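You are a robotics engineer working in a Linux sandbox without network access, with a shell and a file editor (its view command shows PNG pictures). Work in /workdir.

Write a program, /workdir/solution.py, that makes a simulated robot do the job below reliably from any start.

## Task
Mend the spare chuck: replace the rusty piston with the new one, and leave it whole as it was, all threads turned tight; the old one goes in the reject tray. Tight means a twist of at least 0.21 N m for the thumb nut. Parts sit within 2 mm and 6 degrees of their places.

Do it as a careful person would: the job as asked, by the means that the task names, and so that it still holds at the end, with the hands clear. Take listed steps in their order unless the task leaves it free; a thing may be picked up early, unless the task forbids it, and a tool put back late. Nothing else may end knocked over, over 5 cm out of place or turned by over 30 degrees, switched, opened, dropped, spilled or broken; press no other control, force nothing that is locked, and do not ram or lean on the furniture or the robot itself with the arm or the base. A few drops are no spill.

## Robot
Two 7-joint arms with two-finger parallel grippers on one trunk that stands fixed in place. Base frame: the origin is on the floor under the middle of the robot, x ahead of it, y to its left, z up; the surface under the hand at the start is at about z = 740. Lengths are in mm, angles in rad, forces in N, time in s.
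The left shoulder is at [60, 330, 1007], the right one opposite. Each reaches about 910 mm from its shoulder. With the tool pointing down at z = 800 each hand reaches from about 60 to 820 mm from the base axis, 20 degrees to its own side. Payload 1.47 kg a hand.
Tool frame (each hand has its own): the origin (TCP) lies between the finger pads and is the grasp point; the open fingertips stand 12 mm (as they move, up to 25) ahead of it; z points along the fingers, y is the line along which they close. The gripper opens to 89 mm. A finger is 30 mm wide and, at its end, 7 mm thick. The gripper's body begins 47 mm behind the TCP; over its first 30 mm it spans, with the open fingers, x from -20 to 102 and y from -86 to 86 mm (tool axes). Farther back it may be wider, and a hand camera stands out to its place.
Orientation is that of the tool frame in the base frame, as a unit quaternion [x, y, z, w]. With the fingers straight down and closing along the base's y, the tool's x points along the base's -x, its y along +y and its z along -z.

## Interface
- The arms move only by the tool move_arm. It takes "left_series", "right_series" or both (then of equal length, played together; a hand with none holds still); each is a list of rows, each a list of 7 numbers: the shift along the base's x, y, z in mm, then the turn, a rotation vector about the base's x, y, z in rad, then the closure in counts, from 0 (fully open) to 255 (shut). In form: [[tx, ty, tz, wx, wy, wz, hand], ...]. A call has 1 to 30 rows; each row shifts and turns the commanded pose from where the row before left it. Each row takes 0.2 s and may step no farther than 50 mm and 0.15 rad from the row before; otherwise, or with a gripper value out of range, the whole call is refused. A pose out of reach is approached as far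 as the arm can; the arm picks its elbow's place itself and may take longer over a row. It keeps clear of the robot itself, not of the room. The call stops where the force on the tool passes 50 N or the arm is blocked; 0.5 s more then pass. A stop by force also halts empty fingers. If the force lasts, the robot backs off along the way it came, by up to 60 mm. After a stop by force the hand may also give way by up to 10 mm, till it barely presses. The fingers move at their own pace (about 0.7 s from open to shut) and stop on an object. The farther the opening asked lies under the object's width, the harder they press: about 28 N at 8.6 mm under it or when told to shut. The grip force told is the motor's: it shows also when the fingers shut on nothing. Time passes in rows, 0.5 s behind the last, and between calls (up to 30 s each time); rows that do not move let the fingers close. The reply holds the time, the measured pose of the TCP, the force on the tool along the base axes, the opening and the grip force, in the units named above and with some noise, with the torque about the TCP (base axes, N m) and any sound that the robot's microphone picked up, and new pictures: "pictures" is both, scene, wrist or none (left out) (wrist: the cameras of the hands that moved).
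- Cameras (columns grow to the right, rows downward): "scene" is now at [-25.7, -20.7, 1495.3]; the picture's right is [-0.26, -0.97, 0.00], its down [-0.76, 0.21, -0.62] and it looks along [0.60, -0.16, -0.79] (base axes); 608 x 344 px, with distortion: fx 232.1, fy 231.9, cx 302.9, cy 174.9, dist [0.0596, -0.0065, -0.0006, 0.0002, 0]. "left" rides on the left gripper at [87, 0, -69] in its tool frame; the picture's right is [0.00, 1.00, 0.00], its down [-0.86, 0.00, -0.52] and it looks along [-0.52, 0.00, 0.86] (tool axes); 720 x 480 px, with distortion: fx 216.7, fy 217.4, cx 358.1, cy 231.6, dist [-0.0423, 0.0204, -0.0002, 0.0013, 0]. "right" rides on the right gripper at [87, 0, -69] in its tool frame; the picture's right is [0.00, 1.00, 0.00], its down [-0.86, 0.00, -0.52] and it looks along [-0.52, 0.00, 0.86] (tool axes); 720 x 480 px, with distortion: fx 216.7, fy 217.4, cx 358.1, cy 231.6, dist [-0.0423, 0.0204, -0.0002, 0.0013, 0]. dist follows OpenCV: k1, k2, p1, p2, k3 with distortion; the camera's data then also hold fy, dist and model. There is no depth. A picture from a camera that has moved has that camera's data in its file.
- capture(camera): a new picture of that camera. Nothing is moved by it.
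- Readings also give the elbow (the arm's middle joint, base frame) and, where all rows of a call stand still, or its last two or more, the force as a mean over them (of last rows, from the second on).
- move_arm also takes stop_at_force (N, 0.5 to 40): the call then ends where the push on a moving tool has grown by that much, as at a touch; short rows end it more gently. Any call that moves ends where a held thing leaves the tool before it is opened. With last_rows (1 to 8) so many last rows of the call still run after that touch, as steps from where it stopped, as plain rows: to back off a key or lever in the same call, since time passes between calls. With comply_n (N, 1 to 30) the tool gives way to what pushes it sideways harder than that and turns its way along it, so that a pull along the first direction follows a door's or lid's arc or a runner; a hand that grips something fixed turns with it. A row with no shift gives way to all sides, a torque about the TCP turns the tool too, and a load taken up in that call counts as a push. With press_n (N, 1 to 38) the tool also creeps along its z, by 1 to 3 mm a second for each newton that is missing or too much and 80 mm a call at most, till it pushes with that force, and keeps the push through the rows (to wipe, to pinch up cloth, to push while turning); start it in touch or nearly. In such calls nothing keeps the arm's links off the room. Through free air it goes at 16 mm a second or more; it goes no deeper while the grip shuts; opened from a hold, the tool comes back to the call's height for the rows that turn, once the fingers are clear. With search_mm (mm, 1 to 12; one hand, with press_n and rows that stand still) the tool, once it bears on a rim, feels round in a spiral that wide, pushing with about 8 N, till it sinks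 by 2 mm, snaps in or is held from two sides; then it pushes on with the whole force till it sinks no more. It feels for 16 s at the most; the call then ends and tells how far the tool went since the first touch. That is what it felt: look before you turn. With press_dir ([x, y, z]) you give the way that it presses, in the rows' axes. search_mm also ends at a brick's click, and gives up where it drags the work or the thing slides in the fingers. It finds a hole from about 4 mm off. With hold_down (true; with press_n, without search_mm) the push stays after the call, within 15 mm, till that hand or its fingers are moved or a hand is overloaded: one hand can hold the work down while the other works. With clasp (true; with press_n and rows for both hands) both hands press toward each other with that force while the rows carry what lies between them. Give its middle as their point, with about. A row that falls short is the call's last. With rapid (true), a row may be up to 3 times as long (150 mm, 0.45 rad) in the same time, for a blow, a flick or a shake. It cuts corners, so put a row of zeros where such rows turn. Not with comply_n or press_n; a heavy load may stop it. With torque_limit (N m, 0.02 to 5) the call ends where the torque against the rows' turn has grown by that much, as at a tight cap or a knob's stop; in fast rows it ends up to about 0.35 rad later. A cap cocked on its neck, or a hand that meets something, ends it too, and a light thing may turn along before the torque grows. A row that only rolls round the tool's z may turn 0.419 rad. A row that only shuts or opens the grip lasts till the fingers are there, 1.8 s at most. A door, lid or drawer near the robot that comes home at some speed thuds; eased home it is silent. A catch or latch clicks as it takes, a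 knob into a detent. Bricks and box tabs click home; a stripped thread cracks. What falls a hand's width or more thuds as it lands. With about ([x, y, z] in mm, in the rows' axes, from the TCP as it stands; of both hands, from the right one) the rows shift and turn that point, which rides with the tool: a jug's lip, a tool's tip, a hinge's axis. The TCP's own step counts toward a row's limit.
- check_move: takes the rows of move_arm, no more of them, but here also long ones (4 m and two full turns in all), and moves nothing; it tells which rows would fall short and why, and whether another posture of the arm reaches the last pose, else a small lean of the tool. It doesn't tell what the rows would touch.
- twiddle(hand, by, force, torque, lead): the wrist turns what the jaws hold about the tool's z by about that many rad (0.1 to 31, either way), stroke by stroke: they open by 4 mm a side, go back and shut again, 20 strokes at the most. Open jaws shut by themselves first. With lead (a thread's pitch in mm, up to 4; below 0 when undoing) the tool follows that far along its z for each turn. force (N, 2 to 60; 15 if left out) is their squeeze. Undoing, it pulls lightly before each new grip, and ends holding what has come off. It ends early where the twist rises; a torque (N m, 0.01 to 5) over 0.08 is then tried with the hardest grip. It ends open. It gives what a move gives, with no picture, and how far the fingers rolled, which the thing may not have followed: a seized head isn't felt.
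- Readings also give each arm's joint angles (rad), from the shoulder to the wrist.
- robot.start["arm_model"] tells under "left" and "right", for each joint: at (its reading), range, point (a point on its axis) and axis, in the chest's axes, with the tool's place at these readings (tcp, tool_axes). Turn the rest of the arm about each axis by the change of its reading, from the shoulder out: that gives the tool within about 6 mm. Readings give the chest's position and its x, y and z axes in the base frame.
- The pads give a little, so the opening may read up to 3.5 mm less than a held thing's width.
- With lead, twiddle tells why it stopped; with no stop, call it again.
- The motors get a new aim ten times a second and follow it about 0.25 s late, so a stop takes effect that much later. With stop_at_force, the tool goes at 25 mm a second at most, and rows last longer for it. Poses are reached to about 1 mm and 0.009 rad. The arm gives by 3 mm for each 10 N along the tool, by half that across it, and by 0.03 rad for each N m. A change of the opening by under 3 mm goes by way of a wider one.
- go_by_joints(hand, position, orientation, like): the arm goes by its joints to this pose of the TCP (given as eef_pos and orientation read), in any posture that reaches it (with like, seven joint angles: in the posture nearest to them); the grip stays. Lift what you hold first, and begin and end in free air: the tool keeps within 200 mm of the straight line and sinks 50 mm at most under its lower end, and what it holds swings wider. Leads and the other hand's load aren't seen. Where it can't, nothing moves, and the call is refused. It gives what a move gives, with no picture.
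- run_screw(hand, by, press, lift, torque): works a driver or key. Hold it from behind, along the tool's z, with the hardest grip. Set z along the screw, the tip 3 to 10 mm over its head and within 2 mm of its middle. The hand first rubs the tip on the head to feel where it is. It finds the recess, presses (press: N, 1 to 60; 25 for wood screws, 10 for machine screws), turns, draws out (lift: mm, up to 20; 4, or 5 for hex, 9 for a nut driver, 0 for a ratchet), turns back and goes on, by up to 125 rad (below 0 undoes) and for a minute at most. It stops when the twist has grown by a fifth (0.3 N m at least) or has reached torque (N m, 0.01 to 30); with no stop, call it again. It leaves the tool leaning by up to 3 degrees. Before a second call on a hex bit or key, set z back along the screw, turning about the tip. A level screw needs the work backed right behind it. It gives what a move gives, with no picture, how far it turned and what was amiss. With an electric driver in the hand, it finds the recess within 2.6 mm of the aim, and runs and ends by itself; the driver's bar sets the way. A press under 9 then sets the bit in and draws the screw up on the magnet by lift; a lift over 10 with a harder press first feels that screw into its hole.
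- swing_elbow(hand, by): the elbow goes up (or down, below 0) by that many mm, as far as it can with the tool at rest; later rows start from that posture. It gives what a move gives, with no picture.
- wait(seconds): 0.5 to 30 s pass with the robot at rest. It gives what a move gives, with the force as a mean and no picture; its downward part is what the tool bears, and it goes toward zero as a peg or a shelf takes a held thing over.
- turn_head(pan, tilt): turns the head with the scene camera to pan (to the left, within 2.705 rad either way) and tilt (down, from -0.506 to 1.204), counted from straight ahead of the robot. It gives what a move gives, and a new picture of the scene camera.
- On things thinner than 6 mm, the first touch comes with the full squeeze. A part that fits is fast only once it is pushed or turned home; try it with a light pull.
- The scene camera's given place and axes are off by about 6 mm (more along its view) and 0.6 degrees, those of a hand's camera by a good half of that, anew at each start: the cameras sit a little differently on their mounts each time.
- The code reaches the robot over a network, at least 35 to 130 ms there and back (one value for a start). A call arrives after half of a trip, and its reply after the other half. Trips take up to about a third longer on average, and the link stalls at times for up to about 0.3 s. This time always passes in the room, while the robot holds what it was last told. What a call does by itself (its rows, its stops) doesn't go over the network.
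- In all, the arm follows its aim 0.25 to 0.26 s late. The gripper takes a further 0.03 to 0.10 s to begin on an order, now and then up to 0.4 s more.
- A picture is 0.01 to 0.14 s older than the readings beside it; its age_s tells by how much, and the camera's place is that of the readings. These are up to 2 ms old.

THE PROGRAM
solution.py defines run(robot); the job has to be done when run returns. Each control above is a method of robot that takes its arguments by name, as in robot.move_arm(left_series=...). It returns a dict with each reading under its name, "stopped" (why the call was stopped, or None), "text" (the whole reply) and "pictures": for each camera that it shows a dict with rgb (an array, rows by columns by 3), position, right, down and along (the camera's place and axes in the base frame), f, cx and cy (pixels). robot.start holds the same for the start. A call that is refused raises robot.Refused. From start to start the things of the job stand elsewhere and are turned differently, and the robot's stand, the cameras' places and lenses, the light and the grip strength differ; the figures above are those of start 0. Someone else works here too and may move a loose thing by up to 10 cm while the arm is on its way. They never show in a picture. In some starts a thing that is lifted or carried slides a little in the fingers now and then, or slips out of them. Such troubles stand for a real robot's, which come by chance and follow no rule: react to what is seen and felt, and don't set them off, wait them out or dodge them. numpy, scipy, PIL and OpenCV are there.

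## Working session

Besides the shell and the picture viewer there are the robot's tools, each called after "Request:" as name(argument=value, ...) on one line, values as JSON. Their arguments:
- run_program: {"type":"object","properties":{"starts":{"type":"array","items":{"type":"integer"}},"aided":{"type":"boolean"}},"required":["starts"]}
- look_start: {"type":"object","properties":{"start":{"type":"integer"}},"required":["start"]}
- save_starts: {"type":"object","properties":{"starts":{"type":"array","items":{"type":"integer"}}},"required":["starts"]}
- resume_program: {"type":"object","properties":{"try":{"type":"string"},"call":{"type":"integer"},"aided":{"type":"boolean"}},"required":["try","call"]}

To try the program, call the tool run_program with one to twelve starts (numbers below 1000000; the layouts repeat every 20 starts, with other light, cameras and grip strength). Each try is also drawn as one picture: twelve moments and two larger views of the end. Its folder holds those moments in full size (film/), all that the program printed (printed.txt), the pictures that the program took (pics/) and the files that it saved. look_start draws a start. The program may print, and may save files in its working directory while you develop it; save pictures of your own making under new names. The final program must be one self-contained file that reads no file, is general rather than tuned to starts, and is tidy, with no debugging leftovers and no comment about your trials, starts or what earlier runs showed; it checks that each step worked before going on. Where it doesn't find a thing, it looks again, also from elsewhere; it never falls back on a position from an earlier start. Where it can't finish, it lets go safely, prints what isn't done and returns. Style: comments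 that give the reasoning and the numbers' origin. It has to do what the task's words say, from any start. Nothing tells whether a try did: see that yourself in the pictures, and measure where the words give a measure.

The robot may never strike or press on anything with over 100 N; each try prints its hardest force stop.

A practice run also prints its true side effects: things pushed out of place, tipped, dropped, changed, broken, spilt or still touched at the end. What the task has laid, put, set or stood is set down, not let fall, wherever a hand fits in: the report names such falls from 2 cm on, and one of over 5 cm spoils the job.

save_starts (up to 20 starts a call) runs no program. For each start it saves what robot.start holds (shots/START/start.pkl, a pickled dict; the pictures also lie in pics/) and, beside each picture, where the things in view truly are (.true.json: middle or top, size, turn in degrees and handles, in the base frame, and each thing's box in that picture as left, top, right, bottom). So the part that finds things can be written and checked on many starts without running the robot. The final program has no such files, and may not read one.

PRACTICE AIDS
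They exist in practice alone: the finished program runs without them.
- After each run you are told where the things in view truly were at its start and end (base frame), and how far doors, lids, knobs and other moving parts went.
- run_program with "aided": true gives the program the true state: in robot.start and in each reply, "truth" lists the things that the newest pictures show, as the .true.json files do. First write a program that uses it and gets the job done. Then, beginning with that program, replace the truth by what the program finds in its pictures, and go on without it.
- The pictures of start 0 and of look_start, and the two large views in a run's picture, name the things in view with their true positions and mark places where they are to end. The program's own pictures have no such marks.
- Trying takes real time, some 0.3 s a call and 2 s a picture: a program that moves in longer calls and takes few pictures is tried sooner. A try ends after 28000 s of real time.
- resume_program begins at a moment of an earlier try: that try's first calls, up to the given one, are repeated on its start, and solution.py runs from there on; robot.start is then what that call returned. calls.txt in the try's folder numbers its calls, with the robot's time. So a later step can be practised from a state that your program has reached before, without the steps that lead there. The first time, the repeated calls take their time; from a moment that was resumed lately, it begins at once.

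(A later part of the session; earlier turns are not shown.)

View /workdir/pics/a.png

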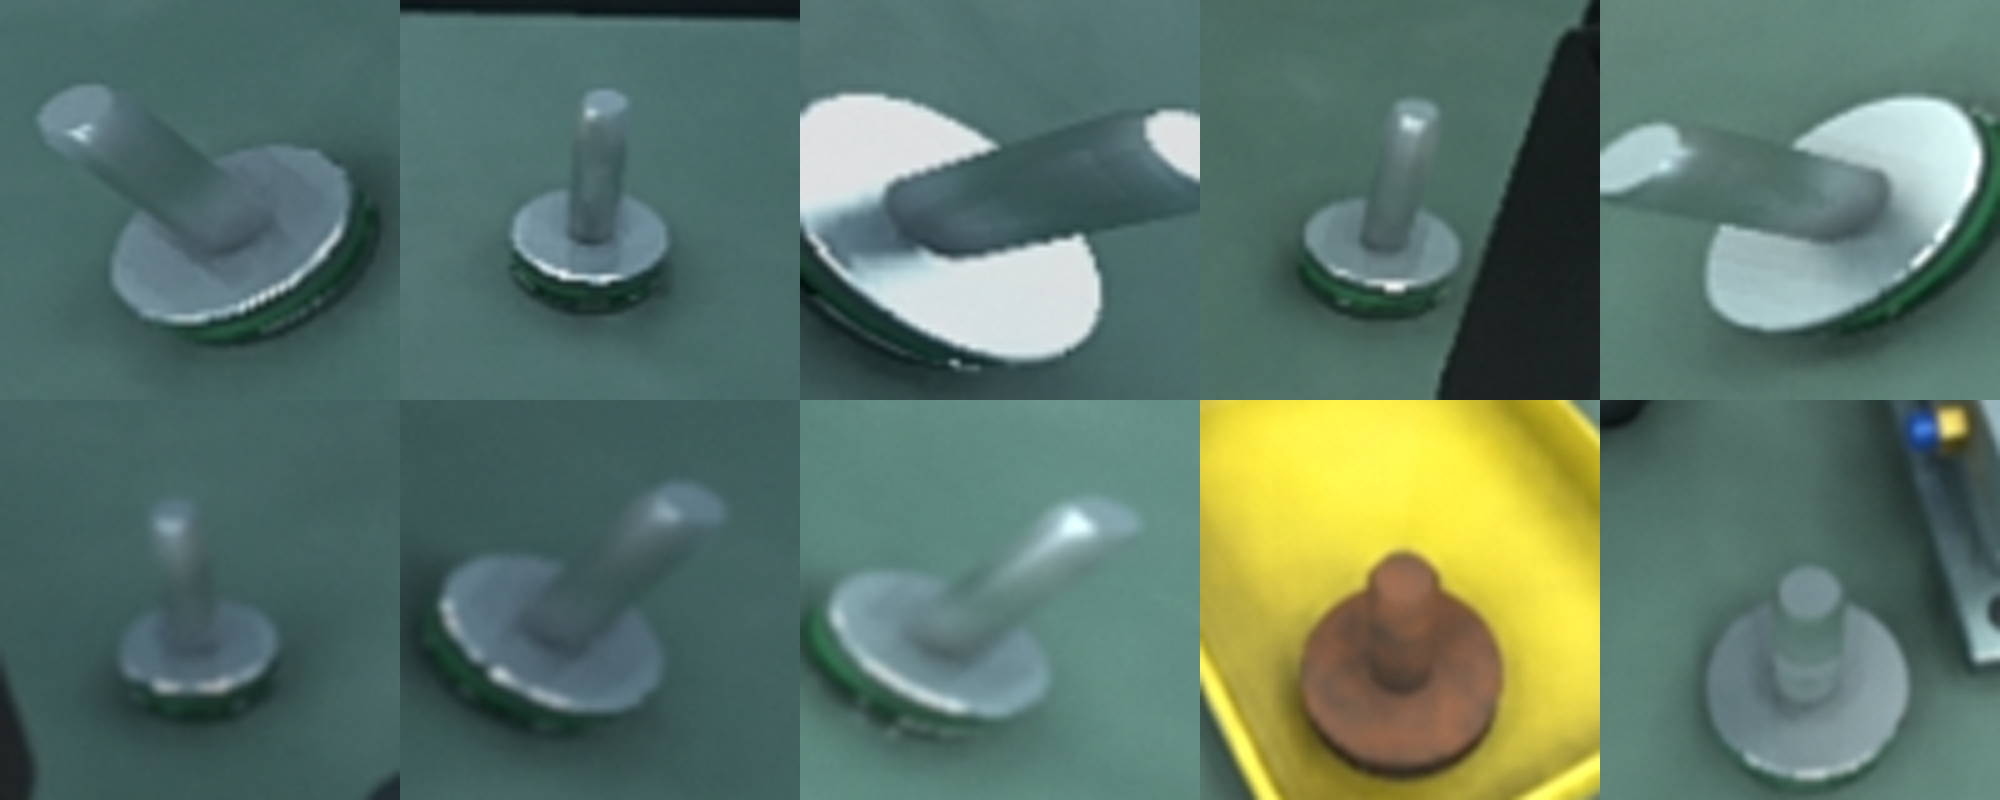

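```bash
cd /workdir && wc -l dev/src/*.py && cat dev/src/00_head.py dev/src/10_geometry.py dev/src/15_hand.py dev/src/18_things.py
```

```text
   11 dev/src/00_head.py
  175 dev/src/10_geometry.py
   32 dev/src/15_hand.py
   57 dev/src/18_things.py
  190 dev/src/20_picture.py
  203 dev/src/30_bench.py
  156 dev/src/40_arm.py
   60 dev/src/50_grasp.py
  367 dev/src/60_mechanic.py
   28 dev/src/70_run.py
 1279 total
"""Mends the pallet chuck: the rusty piston goes to the reject tray and the new one takes its place.

The service sheet gives the build: body, piston, disc spring pack, cover, two thumb nuts. The chuck
is taken apart in the reverse order, with the parts parked on bare table, and built up again.

Things are found by their colour and then measured by fitting their shapes to the edges in the hand
camera's pictures. Each part is looked at just before it is gripped, again in the hand, and once more
after it is let go; every contact is made by touch. A step that went wrong is tried again from what
is seen then. Lengths are in mm, angles in rad, forces in N and twists in N m.
"""

from collections import namedtuple
from functools import cached_property, partial
from itertools import cycle, product

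import cv2
import numpy as np
from scipy.optimize import least_squares
from scipy.spatial.transform import Rotation


class Setback(Exception):
    """Something went otherwise than meant; another attempt may put it right."""


# ---------------------------------------------------------------------------
# Poses (4 x 4 matrices, mm)
# ---------------------------------------------------------------------------

UP = np.array([0.0, 0.0, 1.0])
inv = np.linalg.inv
norm = np.linalg.norm


def pose(shift=(0, 0, 0), turn=(0, 0, 0)):
    """The pose with this origin and this rotation vector."""
    matrix = np.eye(4)
    matrix[:3, :3] = cv2.Rodrigues(np.array(turn, float))[0]
    matrix[:3, 3] = shift
    return matrix


def spin(angle):
    return pose(turn=(0, 0, angle))


def raised(matrix, height):
    return pose((0, 0, height)) @ matrix


def carried(matrix, points):
    return np.asarray(points, float) @ matrix[:3, :3].T + matrix[:3, 3]


def turn_between(a, b):
    """The rotation vector, in base axes, that turns pose a into pose b."""
    return Rotation.from_matrix(b[:3, :3] @ a[:3, :3].T).as_rotvec()


def tilt_of(matrix):
    return np.arccos(np.clip(matrix[2, 2], -1, 1))


def yaw_of(matrix):
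    return np.arctan2(matrix[1, 0], matrix[0, 0])


def wrapped(angle):
    return (angle + np.pi) % (2 * np.pi) - np.pi


# ---------------------------------------------------------------------------
# Shapes: one description serves for seeing a thing and for keeping off it
# ---------------------------------------------------------------------------

class Round(namedtuple("Round", "r z0 z1 x y", defaults=(0, 0))):
    """An upright cylinder."""

    def beside(self, points):
        return np.hypot(points[..., 0] - self.x, points[..., 1] - self.y) - self.r

    def outline(self, pitch):
        a = np.linspace(0, 2 * np.pi, max(12, int(2 * np.pi * self.r / pitch)), endpoint=False)
        return (np.c_[self.x + self.r * np.cos(a), self.y + self.r * np.sin(a)],
                np.c_[-np.sin(a), np.cos(a)])

    def uprights(self, eye):
        """Where the lines of sight graze the side."""
        dx, dy = eye[0] - self.x, eye[1] - self.y
        if np.hypot(dx, dy) <= self.r:
            return []
        a = np.arctan2(dy, dx) + np.arccos(self.r / np.hypot(dx, dy)) * np.array([-1, 1])
        return np.c_[self.x + self.r * np.cos(a), self.y + self.r * np.sin(a)]


class Block(namedtuple("Block", "hx hy z0 z1 x y", defaults=(0, 0))):
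    """An upright box, given by its half widths."""

    def beside(self, points):
        dx = abs(points[..., 0] - self.x) - self.hx
        dy = abs(points[..., 1] - self.y) - self.hy
        return np.hypot(np.maximum(dx, 0), np.maximum(dy, 0)) + np.minimum(np.maximum(dx, dy), 0)

    def outline(self, pitch):
        corners = self.uprights(None)
        points, ways = [], []
        for a, b in zip(corners, np.roll(corners, -1, 0)):
            n = max(2, int(norm(b - a) / pitch))
            points.append(a + np.outer((np.arange(n) + 0.5) / n, b - a))
            ways.append(np.tile((b - a) / norm(b - a), (n, 1)))
        return np.vstack(points), np.vstack(ways)

    def uprights(self, eye):
        return np.array([(1, 1), (-1, 1), (-1, -1), (1, -1)]) * (self.hx, self.hy) + (self.x, self.y)


class Shape:
    """Solids less holes; the origin is the middle of the underside. Edges get a point every pitch mm."""

    def __init__(self, solids, holes=(), pitch=2.0):
        self.solids, self.holes, self.pitch = list(solids), list(holes), pitch
        points, ways = [], []
        for piece in self.solids + self.holes:
            xy, way = piece.outline(pitch)
            for z in (piece.z0, piece.z1):
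                points.append(np.c_[xy, np.full(len(xy), z)])
                ways.append(np.c_[way, np.zeros(len(xy))])
        self.rims, self.rim_ways = np.vstack(points), np.vstack(ways)
        self.radius, self.height = norm(self.rims[:, :2], axis=1).max(), self.rims[:, 2].max()
        self.is_round = all(isinstance(s, Round) for s in self.solids)

    def distance(self, points):
        """Signed distance of points (in the shape's frame) from its surface."""
        def to(piece):
            side = piece.beside(points)
            over = np.maximum(piece.z0 - points[..., 2], points[..., 2] - piece.z1)
            return np.hypot(np.maximum(side, 0), np.maximum(over, 0)) + np.minimum(np.maximum(side, over), 0)
        distance = np.min([to(s) for s in self.solids], axis=0)
        for hole in self.holes:
            distance = np.maximum(distance, -to(hole._replace(z0=hole.z0 - 0.5, z1=hole.z1 + 0.5)))
        return distance

    def lines(self, eye):
        """Points on all edges and outlines, and the directions in which these run there."""
        points, ways = [self.rims], [self.rim_ways]
        for solid in self.solids:
            z = np.arange(solid.z0 + self.pitch / 2, solid.z1, self.pitch)
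            for xy in solid.uprights(eye):
                points.append(np.c_[np.tile(xy, (len(z), 1)), z])
                ways.append(np.tile(UP, (len(z), 1)))
        return np.vstack(points), np.vstack(ways)

    def edges(self, eye):
        """Those of the lines that can be seen from the eye."""
        points, ways = self.lines(eye)
        seen = ~self.hides(points, eye)
        return points[seen], ways[seen]

    def hides(self, points, eye):
        sight = (eye - points) / norm(eye - points, axis=1)[:, None]
        steps = np.geomspace(0.6, 90, 22)[:, None, None]
        return (self.distance(points + steps * sight) < -0.12).any(axis=0)


class Assembly(Shape):
    """Several shapes, each at its pose."""

    def __init__(self, members):
        self.members = list(members)
        self.rims = np.vstack([carried(at, shape.rims) for shape, at in self.members])

    def distance(self, points):
        return np.min([shape.distance(carried(inv(at), points)) for shape, at in self.members], axis=0)

    def lines(self, eye):
        lines = [(at, *shape.lines(carried(inv(at), eye))) for shape, at in self.members]
        return (np.vstack([carried(at, points) for at, points, _ in lines]),
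                np.vstack([ways @ at[:3, :3].T for at, _, ways in lines]))


def gap(shape, at, others):
    """The room between a shape at this pose and an assembly; below 0 they overlap."""
    return min(others.distance(carried(at, shape.rims)).min(),
               shape.distance(carried(inv(at), others.rims)).min())


# ---------------------------------------------------------------------------
# The hand
# ---------------------------------------------------------------------------

DOWN = pose(turn=(0, np.pi, 0))
CAMERA_ON_TOOL = pose((87, 0, -69), (0, -np.arcsin(0.518), 0)) @ spin(np.pi / 2)
FULLY_OPEN = 88.8
# The gripper's body as the robot's description gives it, then a generous guess at the wrist.
HAND_BODY = [Block(61, 86, -77, -47, 41), Block(75, 86, -160, -77, 35), Round(65, -300, -160)]


def tip_length(opening):
    """How far the fingertips stand ahead of the TCP (measured by touch on a flat surface)."""
    return np.interp(opening, [0, 16, 30, 40, 54, 68, FULLY_OPEN], [24.5, 25.5, 24.9, 24.2, 22.2, 19.2, 12.4])


def fingers(opening):
    """Pad, back, knuckle and link of both fingers in the tool frame, sized from the hand camera's view."""
    tip, half = tip_length(opening), opening / 2
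    return [Block(hx, (outer - inner) / 2, z0, z1, 0, side * (inner + outer) / 2)
            for side in (-1, 1)
            for hx, inner, outer, z0, z1 in [(15, half, half + 7.5, tip - 45, tip),
                                             (13, half + 4, half + 14, tip - 50, tip - 18),
                                             (16, half + 4, half + 27, tip - 66, tip - 40),
                                             (19, half + 10, max(half + 42, 72), tip - 95, tip - 58)]]


def hand_shape(*openings):
    """The space that the hand takes up at any of these openings."""
    return Shape(HAND_BODY + [block for opening in openings for block in fingers(opening)], pitch=7)


# ---------------------------------------------------------------------------
# The things. Sizes are measured in close pictures, as the edges show there.
# ---------------------------------------------------------------------------

TABLE = 740.0
# Tints are (lighter, redder, bluer) than the table, on a log scale. The table's own stay within this:
TABLE_SCATTER = (0.25, 0.07, 0.05)
# Least and greatest tint of each material, set well outside what its pixels show.
RED = (-9, 0.6, -9), (9, 9, 9)
YELLOW = (-9, -9, -9), (9, 0.6, -0.3)
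BLUE = (-9, -9, 0.28), (9, 0.4, 9)
RUST = (-9, 0.24, -0.3), (0.3, 0.7, 0.08)
STEEL = (-9, -0.1, -0.02), (9, 0.35, 0.25)
BLACK = (-9, -0.1, 0.03), (0.05, 0.35, 0.25)

BODY = Shape([Block(100, 45, 0, 9.5), Block(80, 35, 9.5, 40), Round(4, 40, 58, -60), Round(4, 40, 58, 60)],
             [Round(22.9, 20, 40)], pitch=3)
TRAY = Shape([Block(74.5, 54.5, 3.5, 24.5)], [Block(71.5, 51.5, 5, 24.5)], pitch=5)
PISTON = Shape([Round(22, 0, 12), Round(6.7, 12, 46.5)])
SPRING = Shape([Round(16.6, 0, 22)], [Round(7.2, 0, 22)])
COVER = Shape([Block(80, 27, 0, 9.8), Round(23.6, 9.8, 22.6)],
              [Round(9, 0, 22.6), Round(4.6, 0, 9.8, -60), Round(4.6, 0, 9.8, 60)], pitch=3)
NUT = Shape([Round(8.4, 0, 8.2), Round(14.4, 8.2, 19.1)], [Round(4.1, 0, 19.1)])

TRAY_FLOOR = 4
THREAD_PITCH = 1.25  # the studs are M8


class Thing:
    """rests are the tilts at which it can lie on a flat surface. While it is lost, pose is where it last was."""

    def __init__(self, name, shape, tint, rests=(0,)):
        self.name, self.shape, self.tint, self.rests = name, shape, tint, rests
        self.pose, self.lost = None, True

    def is_at(self, at):
        self.pose, self.lost = at, False

    def coloured(self, picture):
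        """The pixels that have this thing's colour."""
        return ((picture.tints > self.tint[0]) & (picture.tints < self.tint[1])).all(axis=2) & ~picture.bare


class Part(Thing):
    """A part of the chuck. It is gripped along its y, at grip_height, where it has this width.

    In the body's frame, seat is its place and entry the height at which it first meets a hole, stem or stud.
    """

    def __init__(self, name, shape, tint, rests, width, grip_height, seat, entry):
        super().__init__(name, shape, tint, rests)
        self.width, self.grip_height, self.seat, self.entry = width, grip_height, pose(seat), entry
        # 7 mm a side lets the fingers pass down over it.
        self.loose_opening = width + 14
        self.hand = hand_shape(width, self.loose_opening + 4)
```

```bash
cd /workdir && cat dev/src/20_picture.py dev/src/30_bench.py
```

```text
# ---------------------------------------------------------------------------
# Pictures and the fitting of shapes to them
# ---------------------------------------------------------------------------

Match = namedtuple("Match", "points found across offset sure length")
# Share of a shape's edges that the picture bears out: about 0.5 to 0.8 where the thing is, under 0.3 elsewhere.
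GOOD_FIT = 0.38


class Picture:
    """A picture with its lens and the camera's pose; a hand's picture also knows what the hand hides."""

    def __init__(self, data, mount=np.eye(4), opening=None):
        self.focal = np.array([data["f"], data.get("fy", data["f"])], float)
        self.centre = np.array([data["cx"], data["cy"]], float)
        self.dist = np.array(data.get("dist", np.zeros(5)), float)
        self.given = pose(data["position"])
        self.given[:3, :3] = np.array([data["right"], data["down"], data["along"]], float).T
        # On a log scale an edge is as strong in the shade as in the light.
        self.log = np.log(cv2.GaussianBlur(np.asarray(data["rgb"], np.float32), (0, 0), 0.7) + 25)
        self.opening = opening
        self.set_mount(mount)

    def set_mount(self, mount):
        """mount is the camera's true pose in the frame of its given one."""
        self.camera = self.given @ mount
        hidden = np.zeros(self.log.shape[:2], bool)
        if self.opening is not None:
            tool = self.given @ inv(CAMERA_ON_TOOL)
            hidden = self.covered_by(fingers(self.opening), tool)
            # The gripper's body fills the picture's foot.
            hidden[int(self.project(carried(tool, (45, 0, -50)))[1]):] = True
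        self.clear = cv2.erode(np.uint8(~hidden), np.ones((5, 5), np.uint8), borderValue=0)

    def pixels(self, points):
        """Pixels of points given in the camera's frame."""
        xy = np.clip(points[..., :2] / np.maximum(points[..., 2:], 1.0), -2.5, 2.5)
        x, y = xy[..., 0], xy[..., 1]
        k1, k2, p1, p2, k3 = self.dist
        r = x * x + y * y
        grow = 1 + r * (k1 + r * (k2 + r * k3))
        bent = np.stack([x * grow + 2 * p1 * x * y + p2 * (r + 2 * x * x),
                         y * grow + p1 * (r + 2 * y * y) + 2 * p2 * x * y], -1)
        return bent * self.focal + self.centre

    def project(self, points):
        return self.pixels(carried(inv(self.camera), points))

    def covered_by(self, solids, at):
        mask = np.zeros(self.log.shape[:2], np.uint8)
        for solid in solids:
            rims = self.project(carried(at, Shape([solid]).rims))
            cv2.fillConvexPoly(mask, cv2.convexHull(np.int32(rims.round())), 1)
        return mask > 0

    def shows(self, pixels):
        return sampled(self.clear, pixels, cv2.INTER_NEAREST) > 0

    @cached_property
    def tints(self):
        """How much lighter, redder and bluer than the table each pixel is; so light and colour cast drop out."""
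        tints = self.log @ np.float32([[1 / 3, 1, 0], [1 / 3, -1, -1], [1 / 3, 0, 1]])
        rows, columns = self.clear.shape
        v, u = np.float32(np.mgrid[-1:1:rows * 1j, -1:1:columns * 1j])
        terms = np.dstack([np.ones_like(u), u, v, u * u, u * v, v * v])
        # Most of what lies before the robot is table, which is greener than all that stands on it.
        table = self.project(np.mgrid[250:800:8, -400:400:8, TABLE:TABLE + 1].reshape(3, -1).T)
        column, row = np.int32(table[self.shows(table)]).T
        basis, seen = terms[row, column], tints[row, column]
        smooth = np.zeros((6, 3))
        smooth[0] = np.median(seen[seen[:, 1] <= np.median(seen[:, 1])], axis=0)
        for allowed in (1.2, 1.2, 0.9, 0.6, 0.6):
            weight = 1 / (1 + (norm((seen - basis @ smooth) / TABLE_SCATTER, axis=1) / allowed) ** 4)
            stiffness = np.diag([0, 1, 1, 1, 1, 1]) * len(seen) / 1000
            smooth = np.linalg.solve(basis.T * weight @ basis + stiffness, basis.T * weight @ seen)
        return tints - terms @ np.float32(smooth)

    @cached_property
    def bare(self):
        return norm(self.tints / TABLE_SCATTER, axis=2) < 1

    def match_edges(self, shape, to_camera, reach, behind):
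        """Looks across each visible edge of the shape, within reach pixels, for an edge of the picture."""
        points, ways = shape.edges(inv(to_camera)[:3, 3])
        at = self.pixels(carried(to_camera, points))
        along = self.pixels(carried(to_camera, points + ways)) - at
        length = norm(along, axis=1)
        keep = self.shows(at) & (length > 0.05)
        if behind is not None:
            keep &= ~behind.hides(carried(self.camera @ to_camera, points), self.camera[:3, 3])
        if keep.sum() < max(12, len(keep) / 8):
            return None
        points, at, along, length = points[keep], at[keep], along[keep] / length[keep, None], length[keep]
        across = along[:, ::-1] * (1, -1)
        offsets = np.arange(-reach - 1.5, reach + 1.6, 0.5)
        lines = at[:, None] + offsets[:, None] * across[:, None]
        left, middle, right = (sampled(self.log, lines + k * along[:, None]) for k in (-1, 0, 1))
        profile = (left + middle + right) / 3
        # Only the part of a change that runs across the edge counts, so that crossing edges don't.
        step = norm(profile[:, 4:] - profile[:, :-4], axis=2)
        step = np.maximum(step - norm(right - left, axis=2)[:, 2:-2], 0) * self.shows(lines[:, 2:-2])
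        offsets = offsets[3:-3]
        before, here, after = step[:, :-2], step[:, 1:-1], step[:, 2:]
        merit = np.sqrt(np.minimum(here, 0.5)) * (here >= before) * (here > after) * np.exp(-(offsets / reach) ** 2)
        best = np.arange(len(at)), merit.argmax(axis=1)
        bend = np.minimum(before[best] - 2 * here[best] + after[best], -1e-6)
        offset = offsets[best[1]] + np.clip(0.25 * (before[best] - after[best]) / bend, -0.25, 0.25)
        # Grain makes steps of up to 0.03; from 0.12 on an edge is beyond doubt.
        sure = np.clip((here[best] - 0.03) / 0.09, 0, 1) * (merit[best] > 0)
        return Match(points, at + offset[:, None] * across, across, offset, sure, length / length.mean())


def sampled(image, pixels, how=cv2.INTER_LINEAR):
    grid = np.float32(pixels if pixels.ndim == 3 else pixels[None])
    return cv2.remap(image, grid, None, how).reshape(pixels.shape[:-1] + image.shape[2:])


def fit_edges(shape, pictures, to_camera, start, spread, reach, behind=None):
    """Finds the numbers x for which the shape, put at to_camera(x, picture), lies on the pictures' edges.

    spread tells how far each number is likely to be from its start (0 holds it), and reach how many
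    pixels off the edges may be at first. Gives x and the share of the edges that the pictures bear out.
    """
    start, spread = np.array(start, float), np.maximum(spread, 1e-6)
    x = start.copy()
    for within in [r for r in (9, 7, 5, 3, 2, 1.5) if r <= reach] + [None]:
        matches = [(p, p.match_edges(shape, to_camera(x, p), within or 1.5, behind)) for p in pictures]
        matches = [(p, m) for p, m in matches if m is not None]
        if not matches:
            return x, 0.0
        whole = Match(*map(np.concatenate, zip(*(m for _, m in matches))))
        if within is None:
            return x, float(np.average(whole.sure * np.exp(-whole.offset ** 2), weights=whole.length))

        def misses(numbers):
            at = np.vstack([p.pixels(carried(to_camera(numbers, p), m.points)) for p, m in matches])
            return ((at - whole.found) * whole.across).sum(axis=1)
        miss = misses(x)
        slopes = np.stack([(misses(x + d) - miss) * 100 for d in np.diag(spread) / 100], 1)
        move = np.zeros(len(x))
        for _ in range(4):
            # Edges that stay far off belong to something else and lose their weight.
            weight = whole.sure * whole.length / (1 + ((miss + slopes @ move) / (0.3 * within)) ** 2) ** 2
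            move = -np.linalg.solve(slopes.T * weight @ slopes + np.eye(len(x)),
                                    slopes.T @ (weight * miss) + (x - start) / spread)
        x = x + move * spread


Fit = namedtuple("Fit", "score pose")


def fit_pose(shape, pictures, guesses, shift, turn, reach=7, behind=None):
    """The best fit from any of the guessed poses; shift and turn are the spreads along the shape's own axes."""
    fits = []
    for guess in guesses:
        x, score = fit_edges(shape, pictures, lambda x, p: inv(p.camera) @ guess @ pose(x[:3], x[3:]),
                             np.zeros(6), np.r_[shift, turn], reach, behind)
        fits.append(Fit(score, guess @ pose(x[:3], x[3:])))
    return max(fits, key=lambda fit: fit.score)


def nearby(guess):
    """Guesses round a rough one, so that one of them starts on the right ones of several parallel edges."""
    return [pose((x, y, 0)) @ guess for x, y in product((-8, 0, 8), repeat=2)]


def calibrate(shape, pictures, guess):
    """From pictures taken round a thing on the table: how the camera truly sits, and the thing's fit.

    The mount is off by several mm, and the parts have only about half a mm of play. As the wrist turns,
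    the mount's error turns with it while the thing stays, which tells the two apart.
    """
    alone = [(p, fit_pose(shape, [p], nearby(guess), (5, 5, 5), (0.01, 0.01, 0.03), reach=9)) for p in pictures]
    points = shape.rims[::25]

    def standing(x):
        return pose((x[6], x[7], 0)) @ guess @ spin(x[8])

    def to_camera(x, picture):
        return inv(picture.given @ pose(x[:3], x[3:6])) @ standing(x)

    def misses(x):
        return np.concatenate([x / spread] + [(p.pixels(carried(to_camera(x, p), points))
                                               - p.project(carried(fit.pose, points))).ravel() for p, fit in alone])
    spread = np.array([4, 4, 4, 0.007, 0.007, 0.007, 8, 8, 0.05])
    x = least_squares(misses, np.zeros(9), x_scale=spread, loss="soft_l1").x
    x, score = fit_edges(shape, pictures, to_camera, x, spread, reach=3)
    return pose(x[:3], x[3:6]), Fit(score, standing(x))


# ---------------------------------------------------------------------------
# The bench: what is known to be where
# ---------------------------------------------------------------------------

CELL = 2.5
# The table from above, a little farther than the arms reach.
MAP = np.dstack(np.mgrid[150:1000:CELL, -650:650:CELL])


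def map_points(height):
    return np.dstack([MAP, np.full(MAP.shape[:2], TABLE + height)])


def on_map(values, points):
    return sampled(np.float32(values), (points[:, :2] - MAP[0, 0])[:, ::-1] / CELL)


def from_above(pictures, masks, height):
    """For each cell at this height over the table: the share of the pictures that show their mask there."""
    votes, voters = np.zeros((2, *MAP.shape[:2]), np.float32)
    for picture, mask in zip(pictures, masks):
        pixels = picture.project(map_points(height))
        shown = picture.shows(pixels)
        votes += shown * sampled(np.float32(mask), pixels)
        voters += shown
    return votes / np.maximum(voters, 1)


def likely_places(shape, pictures, masks, height):
    """Poses on the table where the masks, at this height, fill the shape's outline; the best first.

    Pictures from different places agree only at a thing's true height, and the outline must be filled
    without spilling over. That tells the parts from their drawings on the service sheet.
    """
    cells = int((shape.radius + 16) / CELL)
    around = np.dstack(np.mgrid[-cells:cells + 1, -cells:cells + 1]) * CELL
    votes = from_above(pictures, masks, height)
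    yaws = [0] if shape.is_round else np.arange(0, np.pi, np.pi / 36)
    scores = []
    for yaw in yaws:
        beside = np.min([solid.beside(around @ spin(yaw)[:2, :2]) for solid in shape.solids], axis=0)
        inside, ring = beside < 0, abs(beside - 11) < 5
        scores.append(cv2.filter2D(votes, -1, np.float32(inside / inside.sum() - ring / ring.sum())))
    score, best_yaw = np.max(scores, axis=0), np.argmax(scores, axis=0)
    places = []
    while score.max() > 0.25 and len(places) < 8:
        cell = np.unravel_index(score.argmax(), score.shape)
        places.append(pose((*MAP[cell], TABLE)) @ spin(yaws[best_yaw[cell]]))
        score[norm(MAP - MAP[cell], axis=2) < shape.radius + 20] = 0
    return places


def resting(shape, at, tilt):
    """The pose at this place on a level surface, tipped about the shape's y."""
    tipped = pose((0, 0, MIDDLE), (0, tilt, 0)) @ pose((0, 0, -MIDDLE))
    return at @ raised(tipped, -carried(tipped, shape.rims)[:, 2].min())


# All the parts have their centre of mass about this far over their underside.
MIDDLE = 11


class Bench:
    def __init__(self):
        self.body = Thing("chuck", BODY, STEEL)
        self.tray = Thing("reject tray", TRAY, YELLOW)
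        # A piston can lie on its rim or on rim and stem; a nut on collar and head, on its rim or on its head.
        self.rusty, self.new = (Part(name, PISTON, tint, (0, np.pi / 2, 1.98), 14, 35, (0, 0, 20), 40)
                                for name, tint in [("rusty piston", RUST), ("new piston", STEEL)])
        self.spring = Part("spring pack", SPRING, BLUE, (0, np.pi / 2), 33, 16, (0, 0, 32), 67)
        self.cover = Part("cover", COVER, RED, (0,), 54, 7, (0, 0, 40), 67)
        self.nuts = [Part("thumb nut", NUT, BLACK, (0, 0.9, np.pi / 2, np.pi), 30, 13, (x, 0, 50), 57.5)
                     for x in (-60, 60)]
        self.parts = [self.rusty, self.new, self.spring, self.cover, *self.nuts]
        self.bare = np.ones(MAP.shape[:2], bool)
        self.clutter_height = np.zeros(MAP.shape[:2])

    def place_whole_chuck(self, at):
        self.body.is_at(at)
        for part in self.parts:
            if part is not self.new:
                part.is_at(at @ part.seat)

    def off_seat(self, part):
        """How far the part is beside its seat, and how far above it."""
        offset = (inv(self.body.pose @ part.seat) @ part.pose)[:3, 3]
        return norm(offset[:2]), offset[2]

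    def is_seated(self, part):
        """Within the 2 mm and 6 degrees that the task allows."""
        return not part.lost and norm(self.off_seat(part)) < 2 and tilt_of(part.pose) < np.radians(6)

    def is_on_stud(self, part):
        beside, above = self.off_seat(part)
        return part in self.nuts and beside < 3 and above < 10 and tilt_of(part.pose) < 0.1

    def chuck(self, but=None):
        """The chuck as far as it is built, in the body's frame."""
        return Assembly([(BODY, np.eye(4))] + [(part.shape, part.seat) for part in self.parts
                                               if part is not but and self.is_seated(part)])

    def known(self, but=None):
        return [thing for thing in (self.body, self.tray, *self.parts) if not thing.lost and thing is not but]

    def others(self, but=None):
        return Assembly((thing.shape, thing.pose) for thing in self.known(but))

    def map_clutter(self, pictures):
        """Notes where the table is bare, and how high the unknown things on it may stand."""
        self.bare = from_above(pictures, [picture.bare for picture in pictures], 0) > 0.3
        near_known = self.others().distance(map_points(0)) < 20
        seen = from_above(pictures, [picture.clear for picture in pictures], 0) > 0
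        unknown = np.uint8(seen & ~self.bare & ~near_known)
        large = cv2.morphologyEx(unknown, cv2.MORPH_OPEN, np.ones((int(60 / CELL),) * 2, np.uint8))
        # What is large is taken to be like the service sheet, which rises 265 mm over 193 away from the robot.
        for row in range(1, len(large)):
            self.clutter_height[row] = (self.clutter_height[row - 1] + CELL * 265 / 193) * large[row]
        self.clutter_height = np.minimum(self.clutter_height, 265)

    def has_room(self, shape, at, others, room):
        """Whether a shape at this pose keeps that far from the table, the clutter and the other things."""
        rims = carried(at, shape.rims)
        return (rims[:, 2] - TABLE - on_map(self.clutter_height, rims)).min() > room and gap(shape, at, others) > room

    def parking_place(self, part):
        """The nearest place before the chuck where the part stands on bare table with room for the fingers."""
        middle = self.body.pose[:2, 3]
        front = middle * (1 - 120 / norm(middle))
        level = spin(yaw_of(part.pose))
        free = cv2.distanceTransform(np.uint8(self.bare), cv2.DIST_L2, 3) * CELL
        cells, others = MAP[::4, ::4][free[::4, ::4] > 30], self.others(part)
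        for xy in cells[np.argsort(norm(cells - front, axis=1) + 0.7 * norm(cells - part.pose[:2, 3], axis=1))]:
            at = pose((*xy, TABLE)) @ level
            # An opened finger and its knuckle need 34 mm beside the part.
            if on_map(free, carried(at, part.shape.rims)).min() > 15 and gap(part.shape, at, others) > 38:
                return at
        raise Setback(f"there is no bare table for the {part.name}")

    def sightings(self, thing, pictures):
        """Where the pictures show the thing's colour with nothing known there to account for it."""
        masks = []
        for picture in pictures:
            explained = np.zeros_like(picture.bare)
            for other in sorted(self.known(thing), key=lambda t: t.pose[2, 3]):
                covered = cv2.dilate(np.uint8(picture.covered_by(other.shape.solids, other.pose)), None, iterations=2)
                explained = np.where(covered, other.coloured(picture), explained)
            masks.append(thing.coloured(picture) & ~explained)
        # It may lie on the table or on top of the chuck.
        ground = np.zeros(MAP.shape[:2])
        for other in {self.body, self.cover} & set(self.known(thing)):
            cells = carried(inv(other.pose), map_points(0))
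            for solid in other.shape.solids:
                ground = np.maximum(ground, (solid.beside(cells) < 3) * (other.pose[2, 3] - TABLE + solid.z1))
        return likely_places(thing.shape, pictures, masks, ground + MIDDLE)

    def ways_to_lie(self, thing, place):
        """The poses in which the thing may rest at this place, on the table or on whatever is there."""
        others = self.others(thing)
        for tilt in thing.rests:
            for yaw in np.arange(0, 2 * np.pi, np.pi / 4) if 0 < tilt < np.pi else [0]:
                at = resting(thing.shape, place @ spin(yaw), tilt)
                # The place is good to about 4 mm, so that much overlap means nothing.
                while gap(thing.shape, at, others) < -4:
                    at = raised(at, 3)
                yield at

    def find_chuck(self, pictures):
        """By the red of its cover, 50 mm over the table; good to about 10 mm before the camera is calibrated."""
        for place in likely_places(COVER, pictures, [self.cover.coloured(picture) for picture in pictures], 50):
            self.place_whole_chuck(place)
            if any(fit_pose(self.chuck(), [p], nearby(place), (5, 5, 5), (0, 0, 0.03)).score > GOOD_FIT for p in pictures):
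                return
        raise Setback("the chuck is not in sight")

    def refit(self, thing, pictures, guesses, reach=7):
        """What stands level can only have slid or turned."""
        level = tilt_of(guesses[0]) < 0.01
        return fit_pose(thing.shape, pictures, guesses, (3, 3, 0 if level else 3),
                        (0, 0, 0 if thing.shape.is_round else 0.03), reach, self.others(thing))

    def measure(self, thing, pictures, guesses):
        """Tells whether the thing is near one of the guessed poses, and notes just where."""
        thing.lost = True
        if guesses:
            fit = self.refit(thing, pictures, guesses)
            if fit.score > GOOD_FIT:
                thing.is_at(fit.pose)
        return not thing.lost

    def recognise(self, thing, pictures, place):
        """Like measure, for a thing that may lie any way up near this place."""
        places = [at for at in self.sightings(thing, pictures) if norm((at - place)[:2, 3]) < 40][:1] or [place]
        fit = fit_pose(thing.shape, pictures, self.ways_to_lie(thing, places[0]), (4, 4, 4),
                       (0.1, 0.1, 0 if thing.shape.is_round else 0.05), 9, self.others(thing))
        if tilt_of(fit.pose) < 0.06:
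            # Standing level on the table, it has a height that is known better than the pictures tell it.
            x, y, z = fit.pose[:3, 3]
            fit = self.refit(thing, pictures, [pose((x, y, TABLE if z < TABLE + 2.5 else z)) @ spin(yaw_of(fit.pose))])
        if fit.score > GOOD_FIT:
            thing.is_at(fit.pose)
        return not thing.lost
```

```bash
cd /workdir && cat dev/src/40_arm.py dev/src/50_grasp.py
```

```text
# ---------------------------------------------------------------------------
# An arm
# ---------------------------------------------------------------------------

STILL = np.zeros(6)
# The last joint ends at 3.05 rad either way. Planned poses keep farther off, as the elbow's place shifts it.
WRIST_END, WRIST_PLANNED = 2.9, 2.55
# From the arm model: the wrist is 247 mm behind the TCP and 76 mm beside the tool's axis, and
# upper arm and forearm take it 649 mm from the shoulder when quite straight.
WRIST_BEHIND, WRIST_BESIDE, STRETCH = 247, 76, 628


class Arm:
    def __init__(self, robot, side):
        self.robot, self.side, self.reply = robot, side, robot.start
        model = robot.start["arm_model"][side]
        self.shoulder = robot.start["chest position"] + np.dot(model["point"][0], robot.start["chest axes"])
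        self.sense = -np.sign(np.dot(model["axis"][6], model["tool_axes"][2]))
        self.outward = np.sign(self.shoulder[1])
        self.asked_opening = FULLY_OPEN
        self.mount = np.eye(4)

    def reading(self, name):
        return self.reply[f"{self.side}_{name}"]

    @property
    def tool(self):
        return pose(self.reading("eef_pos"), Rotation.from_quat(self.reading("orientation")).as_rotvec())

    @property
    def opening(self):
        return self.reading("opening")

    @property
    def wrist(self):
        """The last joint's angle, anticlockwise from above; at 0 the camera is on the side away from the shoulder."""
        return self.sense * self.reading("joint angles")[6]

    def yaw_at_zero_wrist(self, point):
        return np.pi + np.arctan2(point[1] - self.shoulder[1], point[0] - self.shoulder[0])

    def angles(self, tool, near=0):
        """The tool's lean from straight down (a rotation vector) and about the wrist angle that it takes."""
        axis = np.array([tool[1, 2], -tool[0, 2], 0])
        lean = axis * np.arctan2(norm(axis), -tool[2, 2]) / max(norm(axis), 1e-9)
        yaw = yaw_of(pose(turn=-lean) @ tool @ DOWN)
        return lean, near + wrapped(yaw - self.yaw_at_zero_wrist(tool[:3, 3]) - near)

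    def pointing_down(self, point, wrist):
        """The tool at this point, or as near it as the arm easily reaches."""
        offset = point - self.shoulder
        farthest = WRIST_BESIDE + np.sqrt((STRETCH - 20) ** 2 - (offset[2] + WRIST_BEHIND) ** 2)
        offset[:2] *= min(1, farthest / norm(offset[:2]))
        return pose(self.shoulder + offset) @ spin(self.yaw_at_zero_wrist(point) + wrist) @ DOWN

    def awkwardness(self, tool, most_lean):
        """Endless out of reach; least with the tool upright and its camera on the near side, away from the sheet."""
        if -tool[2, 2] < np.cos(most_lean):
            return np.inf
        x, y, z = carried(inv(tool), self.shoulder)
        lean, wrist = self.angles(tool)
        if np.hypot(np.hypot(x, y) - WRIST_BESIDE, z + WRIST_BEHIND) > STRETCH or abs(wrist) > WRIST_PLANNED:
            return np.inf
        return norm(lean) + 0.1 * abs(abs(wrist) - 2.2) + 0.01 * abs(wrist - self.wrist)

    def reaches(self, tool):
        """The rules above hold for a nearly upright tool; about one that leans more, the robot is asked."""
        if tilt_of(tool @ DOWN) < 0.35:
            return True
        poses = self.way(self.tool, tool, 50)[::3] + [tool]
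        return "fall short" not in self.robot.check_move(**self.series(self.steps(poses)))["text"]

    def way(self, start, end, stride):
        """Poses a row apart, from the tool as it is turned now, that keep the wrist from its ends."""
        (lean_0, wrist_0), (lean_1, wrist_1) = self.angles(start, self.wrist), self.angles(end)
        first = np.r_[start[:3, 3], lean_0, self.yaw_at_zero_wrist(start[:3, 3]) + wrist_0]
        last = np.r_[end[:3, 3], lean_1, self.yaw_at_zero_wrist(end[:3, 3]) + wrist_1]
        stations = [first]
        # A row may roll by 0.419 rad if it does nothing else, so long rolls come first; other rows turn 0.15.
        if abs(wrist_1 - wrist_0) > 0.6:
            rows = int(abs(wrist_1 - wrist_0) / 0.4) + 1
            stations += list(np.linspace(first, first + np.r_[STILL, wrist_1 - wrist_0], rows + 1)[1:])
        rest = last - stations[-1]
        rows = int(max(norm(rest[:3]) / stride, (norm(rest[3:6]) + abs(rest[6])) / 0.13)) + 1
        stations += list(np.linspace(stations[-1], last, rows + 1)[1:])
        return [pose(s[:3], s[3:6]) @ spin(s[6]) @ DOWN for s in stations]

    def steps(self, poses):
        return [np.r_[b[:3, 3] - a[:3, 3], turn_between(a, b)] for a, b in zip([self.tool] + poses, poses)]

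    def series(self, steps):
        closure = 255 * (1 - np.clip(self.asked_opening / FULLY_OPEN, 0, 1))
        return {f"{self.side}_series": [np.r_[step, closure].round(5).tolist() for step in steps]}

    def play(self, steps, **limits):
        """Plays the rows; tells whether something stopped them."""
        for first in range(0, len(steps), 30):
            self.reply = self.robot.move_arm(**self.series(steps[first:first + 30]), **limits)
            if self.reply["stopped"]:
                return True
        return False

    def follow(self, poses):
        """Tells whether the tool got to the last pose; falling short isn't reported, so it is measured."""
        stopped = self.play(self.steps(poses))
        miss, = self.steps(poses[-1:])
        return not stopped and norm(miss[:3]) < 10 and norm(miss[3:]) < 0.06

    def settle(self, target):
        """Works off what a move left over, as far as the arm's finest steps (0.7 mm, 0.009 rad) allow."""
        for _ in range(6):
            miss, = self.steps([target])
            if norm(miss[:2]) < 0.4 and abs(miss[2]) < 0.8 and norm(miss[3:]) < 0.007:
                return
            self.play(divided(0.7 * miss, 5, 0.05))

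    def set_fingers(self, opening):
        self.asked_opening = opening
        self.play([STILL])

    def roll_to(self, wrist, lead=0, **limits):
        """Rolls to this wrist angle, rising by lead for each turn anticlockwise; tells whether it was stopped."""
        angle = wrist - self.wrist
        axis = -self.tool[:3, 2]
        return self.play(divided(np.r_[axis * lead * angle / (2 * np.pi), axis * angle], 1, 0.4), **limits)

    def twist(self):
        """The torque on the tool about the vertical. One reading scatters by 0.025, so four are averaged."""
        readings = [self.reading("moment")[2]]
        for _ in range(3):
            self.play([STILL])
            readings.append(self.reading("moment")[2])
        return np.mean(readings)

    def look(self):
        # The picture can be 0.14 s older than the camera's pose, so the arm has to be quite at rest.
        self.play([STILL] * 2, pictures="wrist")
        return Picture(self.reply["pictures"][self.side], self.mount, self.opening)

    def stand_aside(self):
        """Before and beside its own shoulder, the hand is out of the other's way and of the head's view."""
        aside = self.pointing_down(self.shoulder + (240, 150 * self.outward, 0), -2.2 * self.outward)
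        if not self.follow(self.way(self.tool, aside, 45)):
            raise Setback(f"the {self.side} hand did not get out of the way")


def divided(step, stride, turn_stride=0.1):
    """A shift and turn (six numbers) cut into equal rows of at most these strides."""
    rows = int(max(norm(step[:3]) / stride, norm(step[3:]) / turn_stride)) + 1
    return [step / rows] * rows


def rising(height, stride):
    return divided(np.array([0, 0, height, 0, 0, 0]), stride)


# ---------------------------------------------------------------------------
# Choosing a grip
# ---------------------------------------------------------------------------

# A part that fell over is set down as upright as the hand can turn it; from the smaller tilts it
# rights itself. A nut on its head needs two goes, the first of which lays it on its rim.
SET_DOWN_TILTS = (0, 0.3, 0.5, 0.8, np.pi / 2)
# With the tool leaning farther than this, the wrist comes near the table.
MOST_LEAN = 1.1


def turned_about(part, at):
    """The poses that the part can't be told apart in."""
    return [at @ spin(yaw) for yaw in np.arange(0, 2 * np.pi, np.pi / 18 if part.shape.is_round else np.pi)]


def tipped_at(part, place, tilt):
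    return [resting(part.shape, at, way) for at in turned_about(part, place) for way in {tilt, -tilt}]


def grips(part):
    """Tool poses in the part's frame: upright before leaning, deep before shallow, central before off-centre."""
    hand, itself = hand_shape(part.loose_opening), Assembly([(part.shape, np.eye(4))])
    for lean, aside, depth in product(sorted(np.arange(-31, 32) / 10, key=abs), (0, 4, -4), (12, 9, 5)):
        grip = pose((0, 0, part.grip_height), (0, lean, 0)) @ DOWN @ pose((aside, 0, depth - tip_length(part.width)))
        if gap(hand, grip, itself) > 2:
            yield grip


def handiest(bench, arm, part, poses, grip, most_lean=MOST_LEAN, room=1.5):
    """Of these poses of the part, the one where the arm best holds it by this grip, or None."""
    others = bench.others(part)
    for awkwardness, index in sorted((arm.awkwardness(at @ grip, most_lean), i) for i, at in enumerate(poses)):
        tool = poses[index] @ grip
        if awkwardness < np.inf and bench.has_room(part.hand, tool, others, room) and arm.reaches(tool):
            return poses[index]
    return None


def choose_grip(bench, arms, part, places):
    """An arm, the part's pose turned to suit it, and a grip by which the part gets to one of the places.

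    Where there is none, the grip at least serves to stand the part before the chuck, in both arms' reach.
    """
    # A slight lean adds 70 mm of reach, but a nut has to be turned about the tool's own axis.
    choices = [(places, 0.05 if part in bench.nuts else 0.33)]
    if not bench.is_on_stud(part):
        parking = bench.parking_place(part)
        choices += [(tipped_at(part, parking, tilt), MOST_LEAN) for tilt in SET_DOWN_TILTS]
    starts = turned_about(part, part.pose)
    for (ends, most_lean), arm in product(choices, arms):
        for grip in grips(part):
            if all(min(arm.awkwardness(at @ grip, most_lean) for at in poses) < np.inf for poses in (starts, ends)):
                start = handiest(bench, arm, part, starts, grip, most_lean)
                if start is not None and handiest(bench, arm, part, ends, grip, most_lean) is not None:
                    return arm, start, grip
    part.lost = True
    raise Setback(f"no hand can get at the {part.name}")
```

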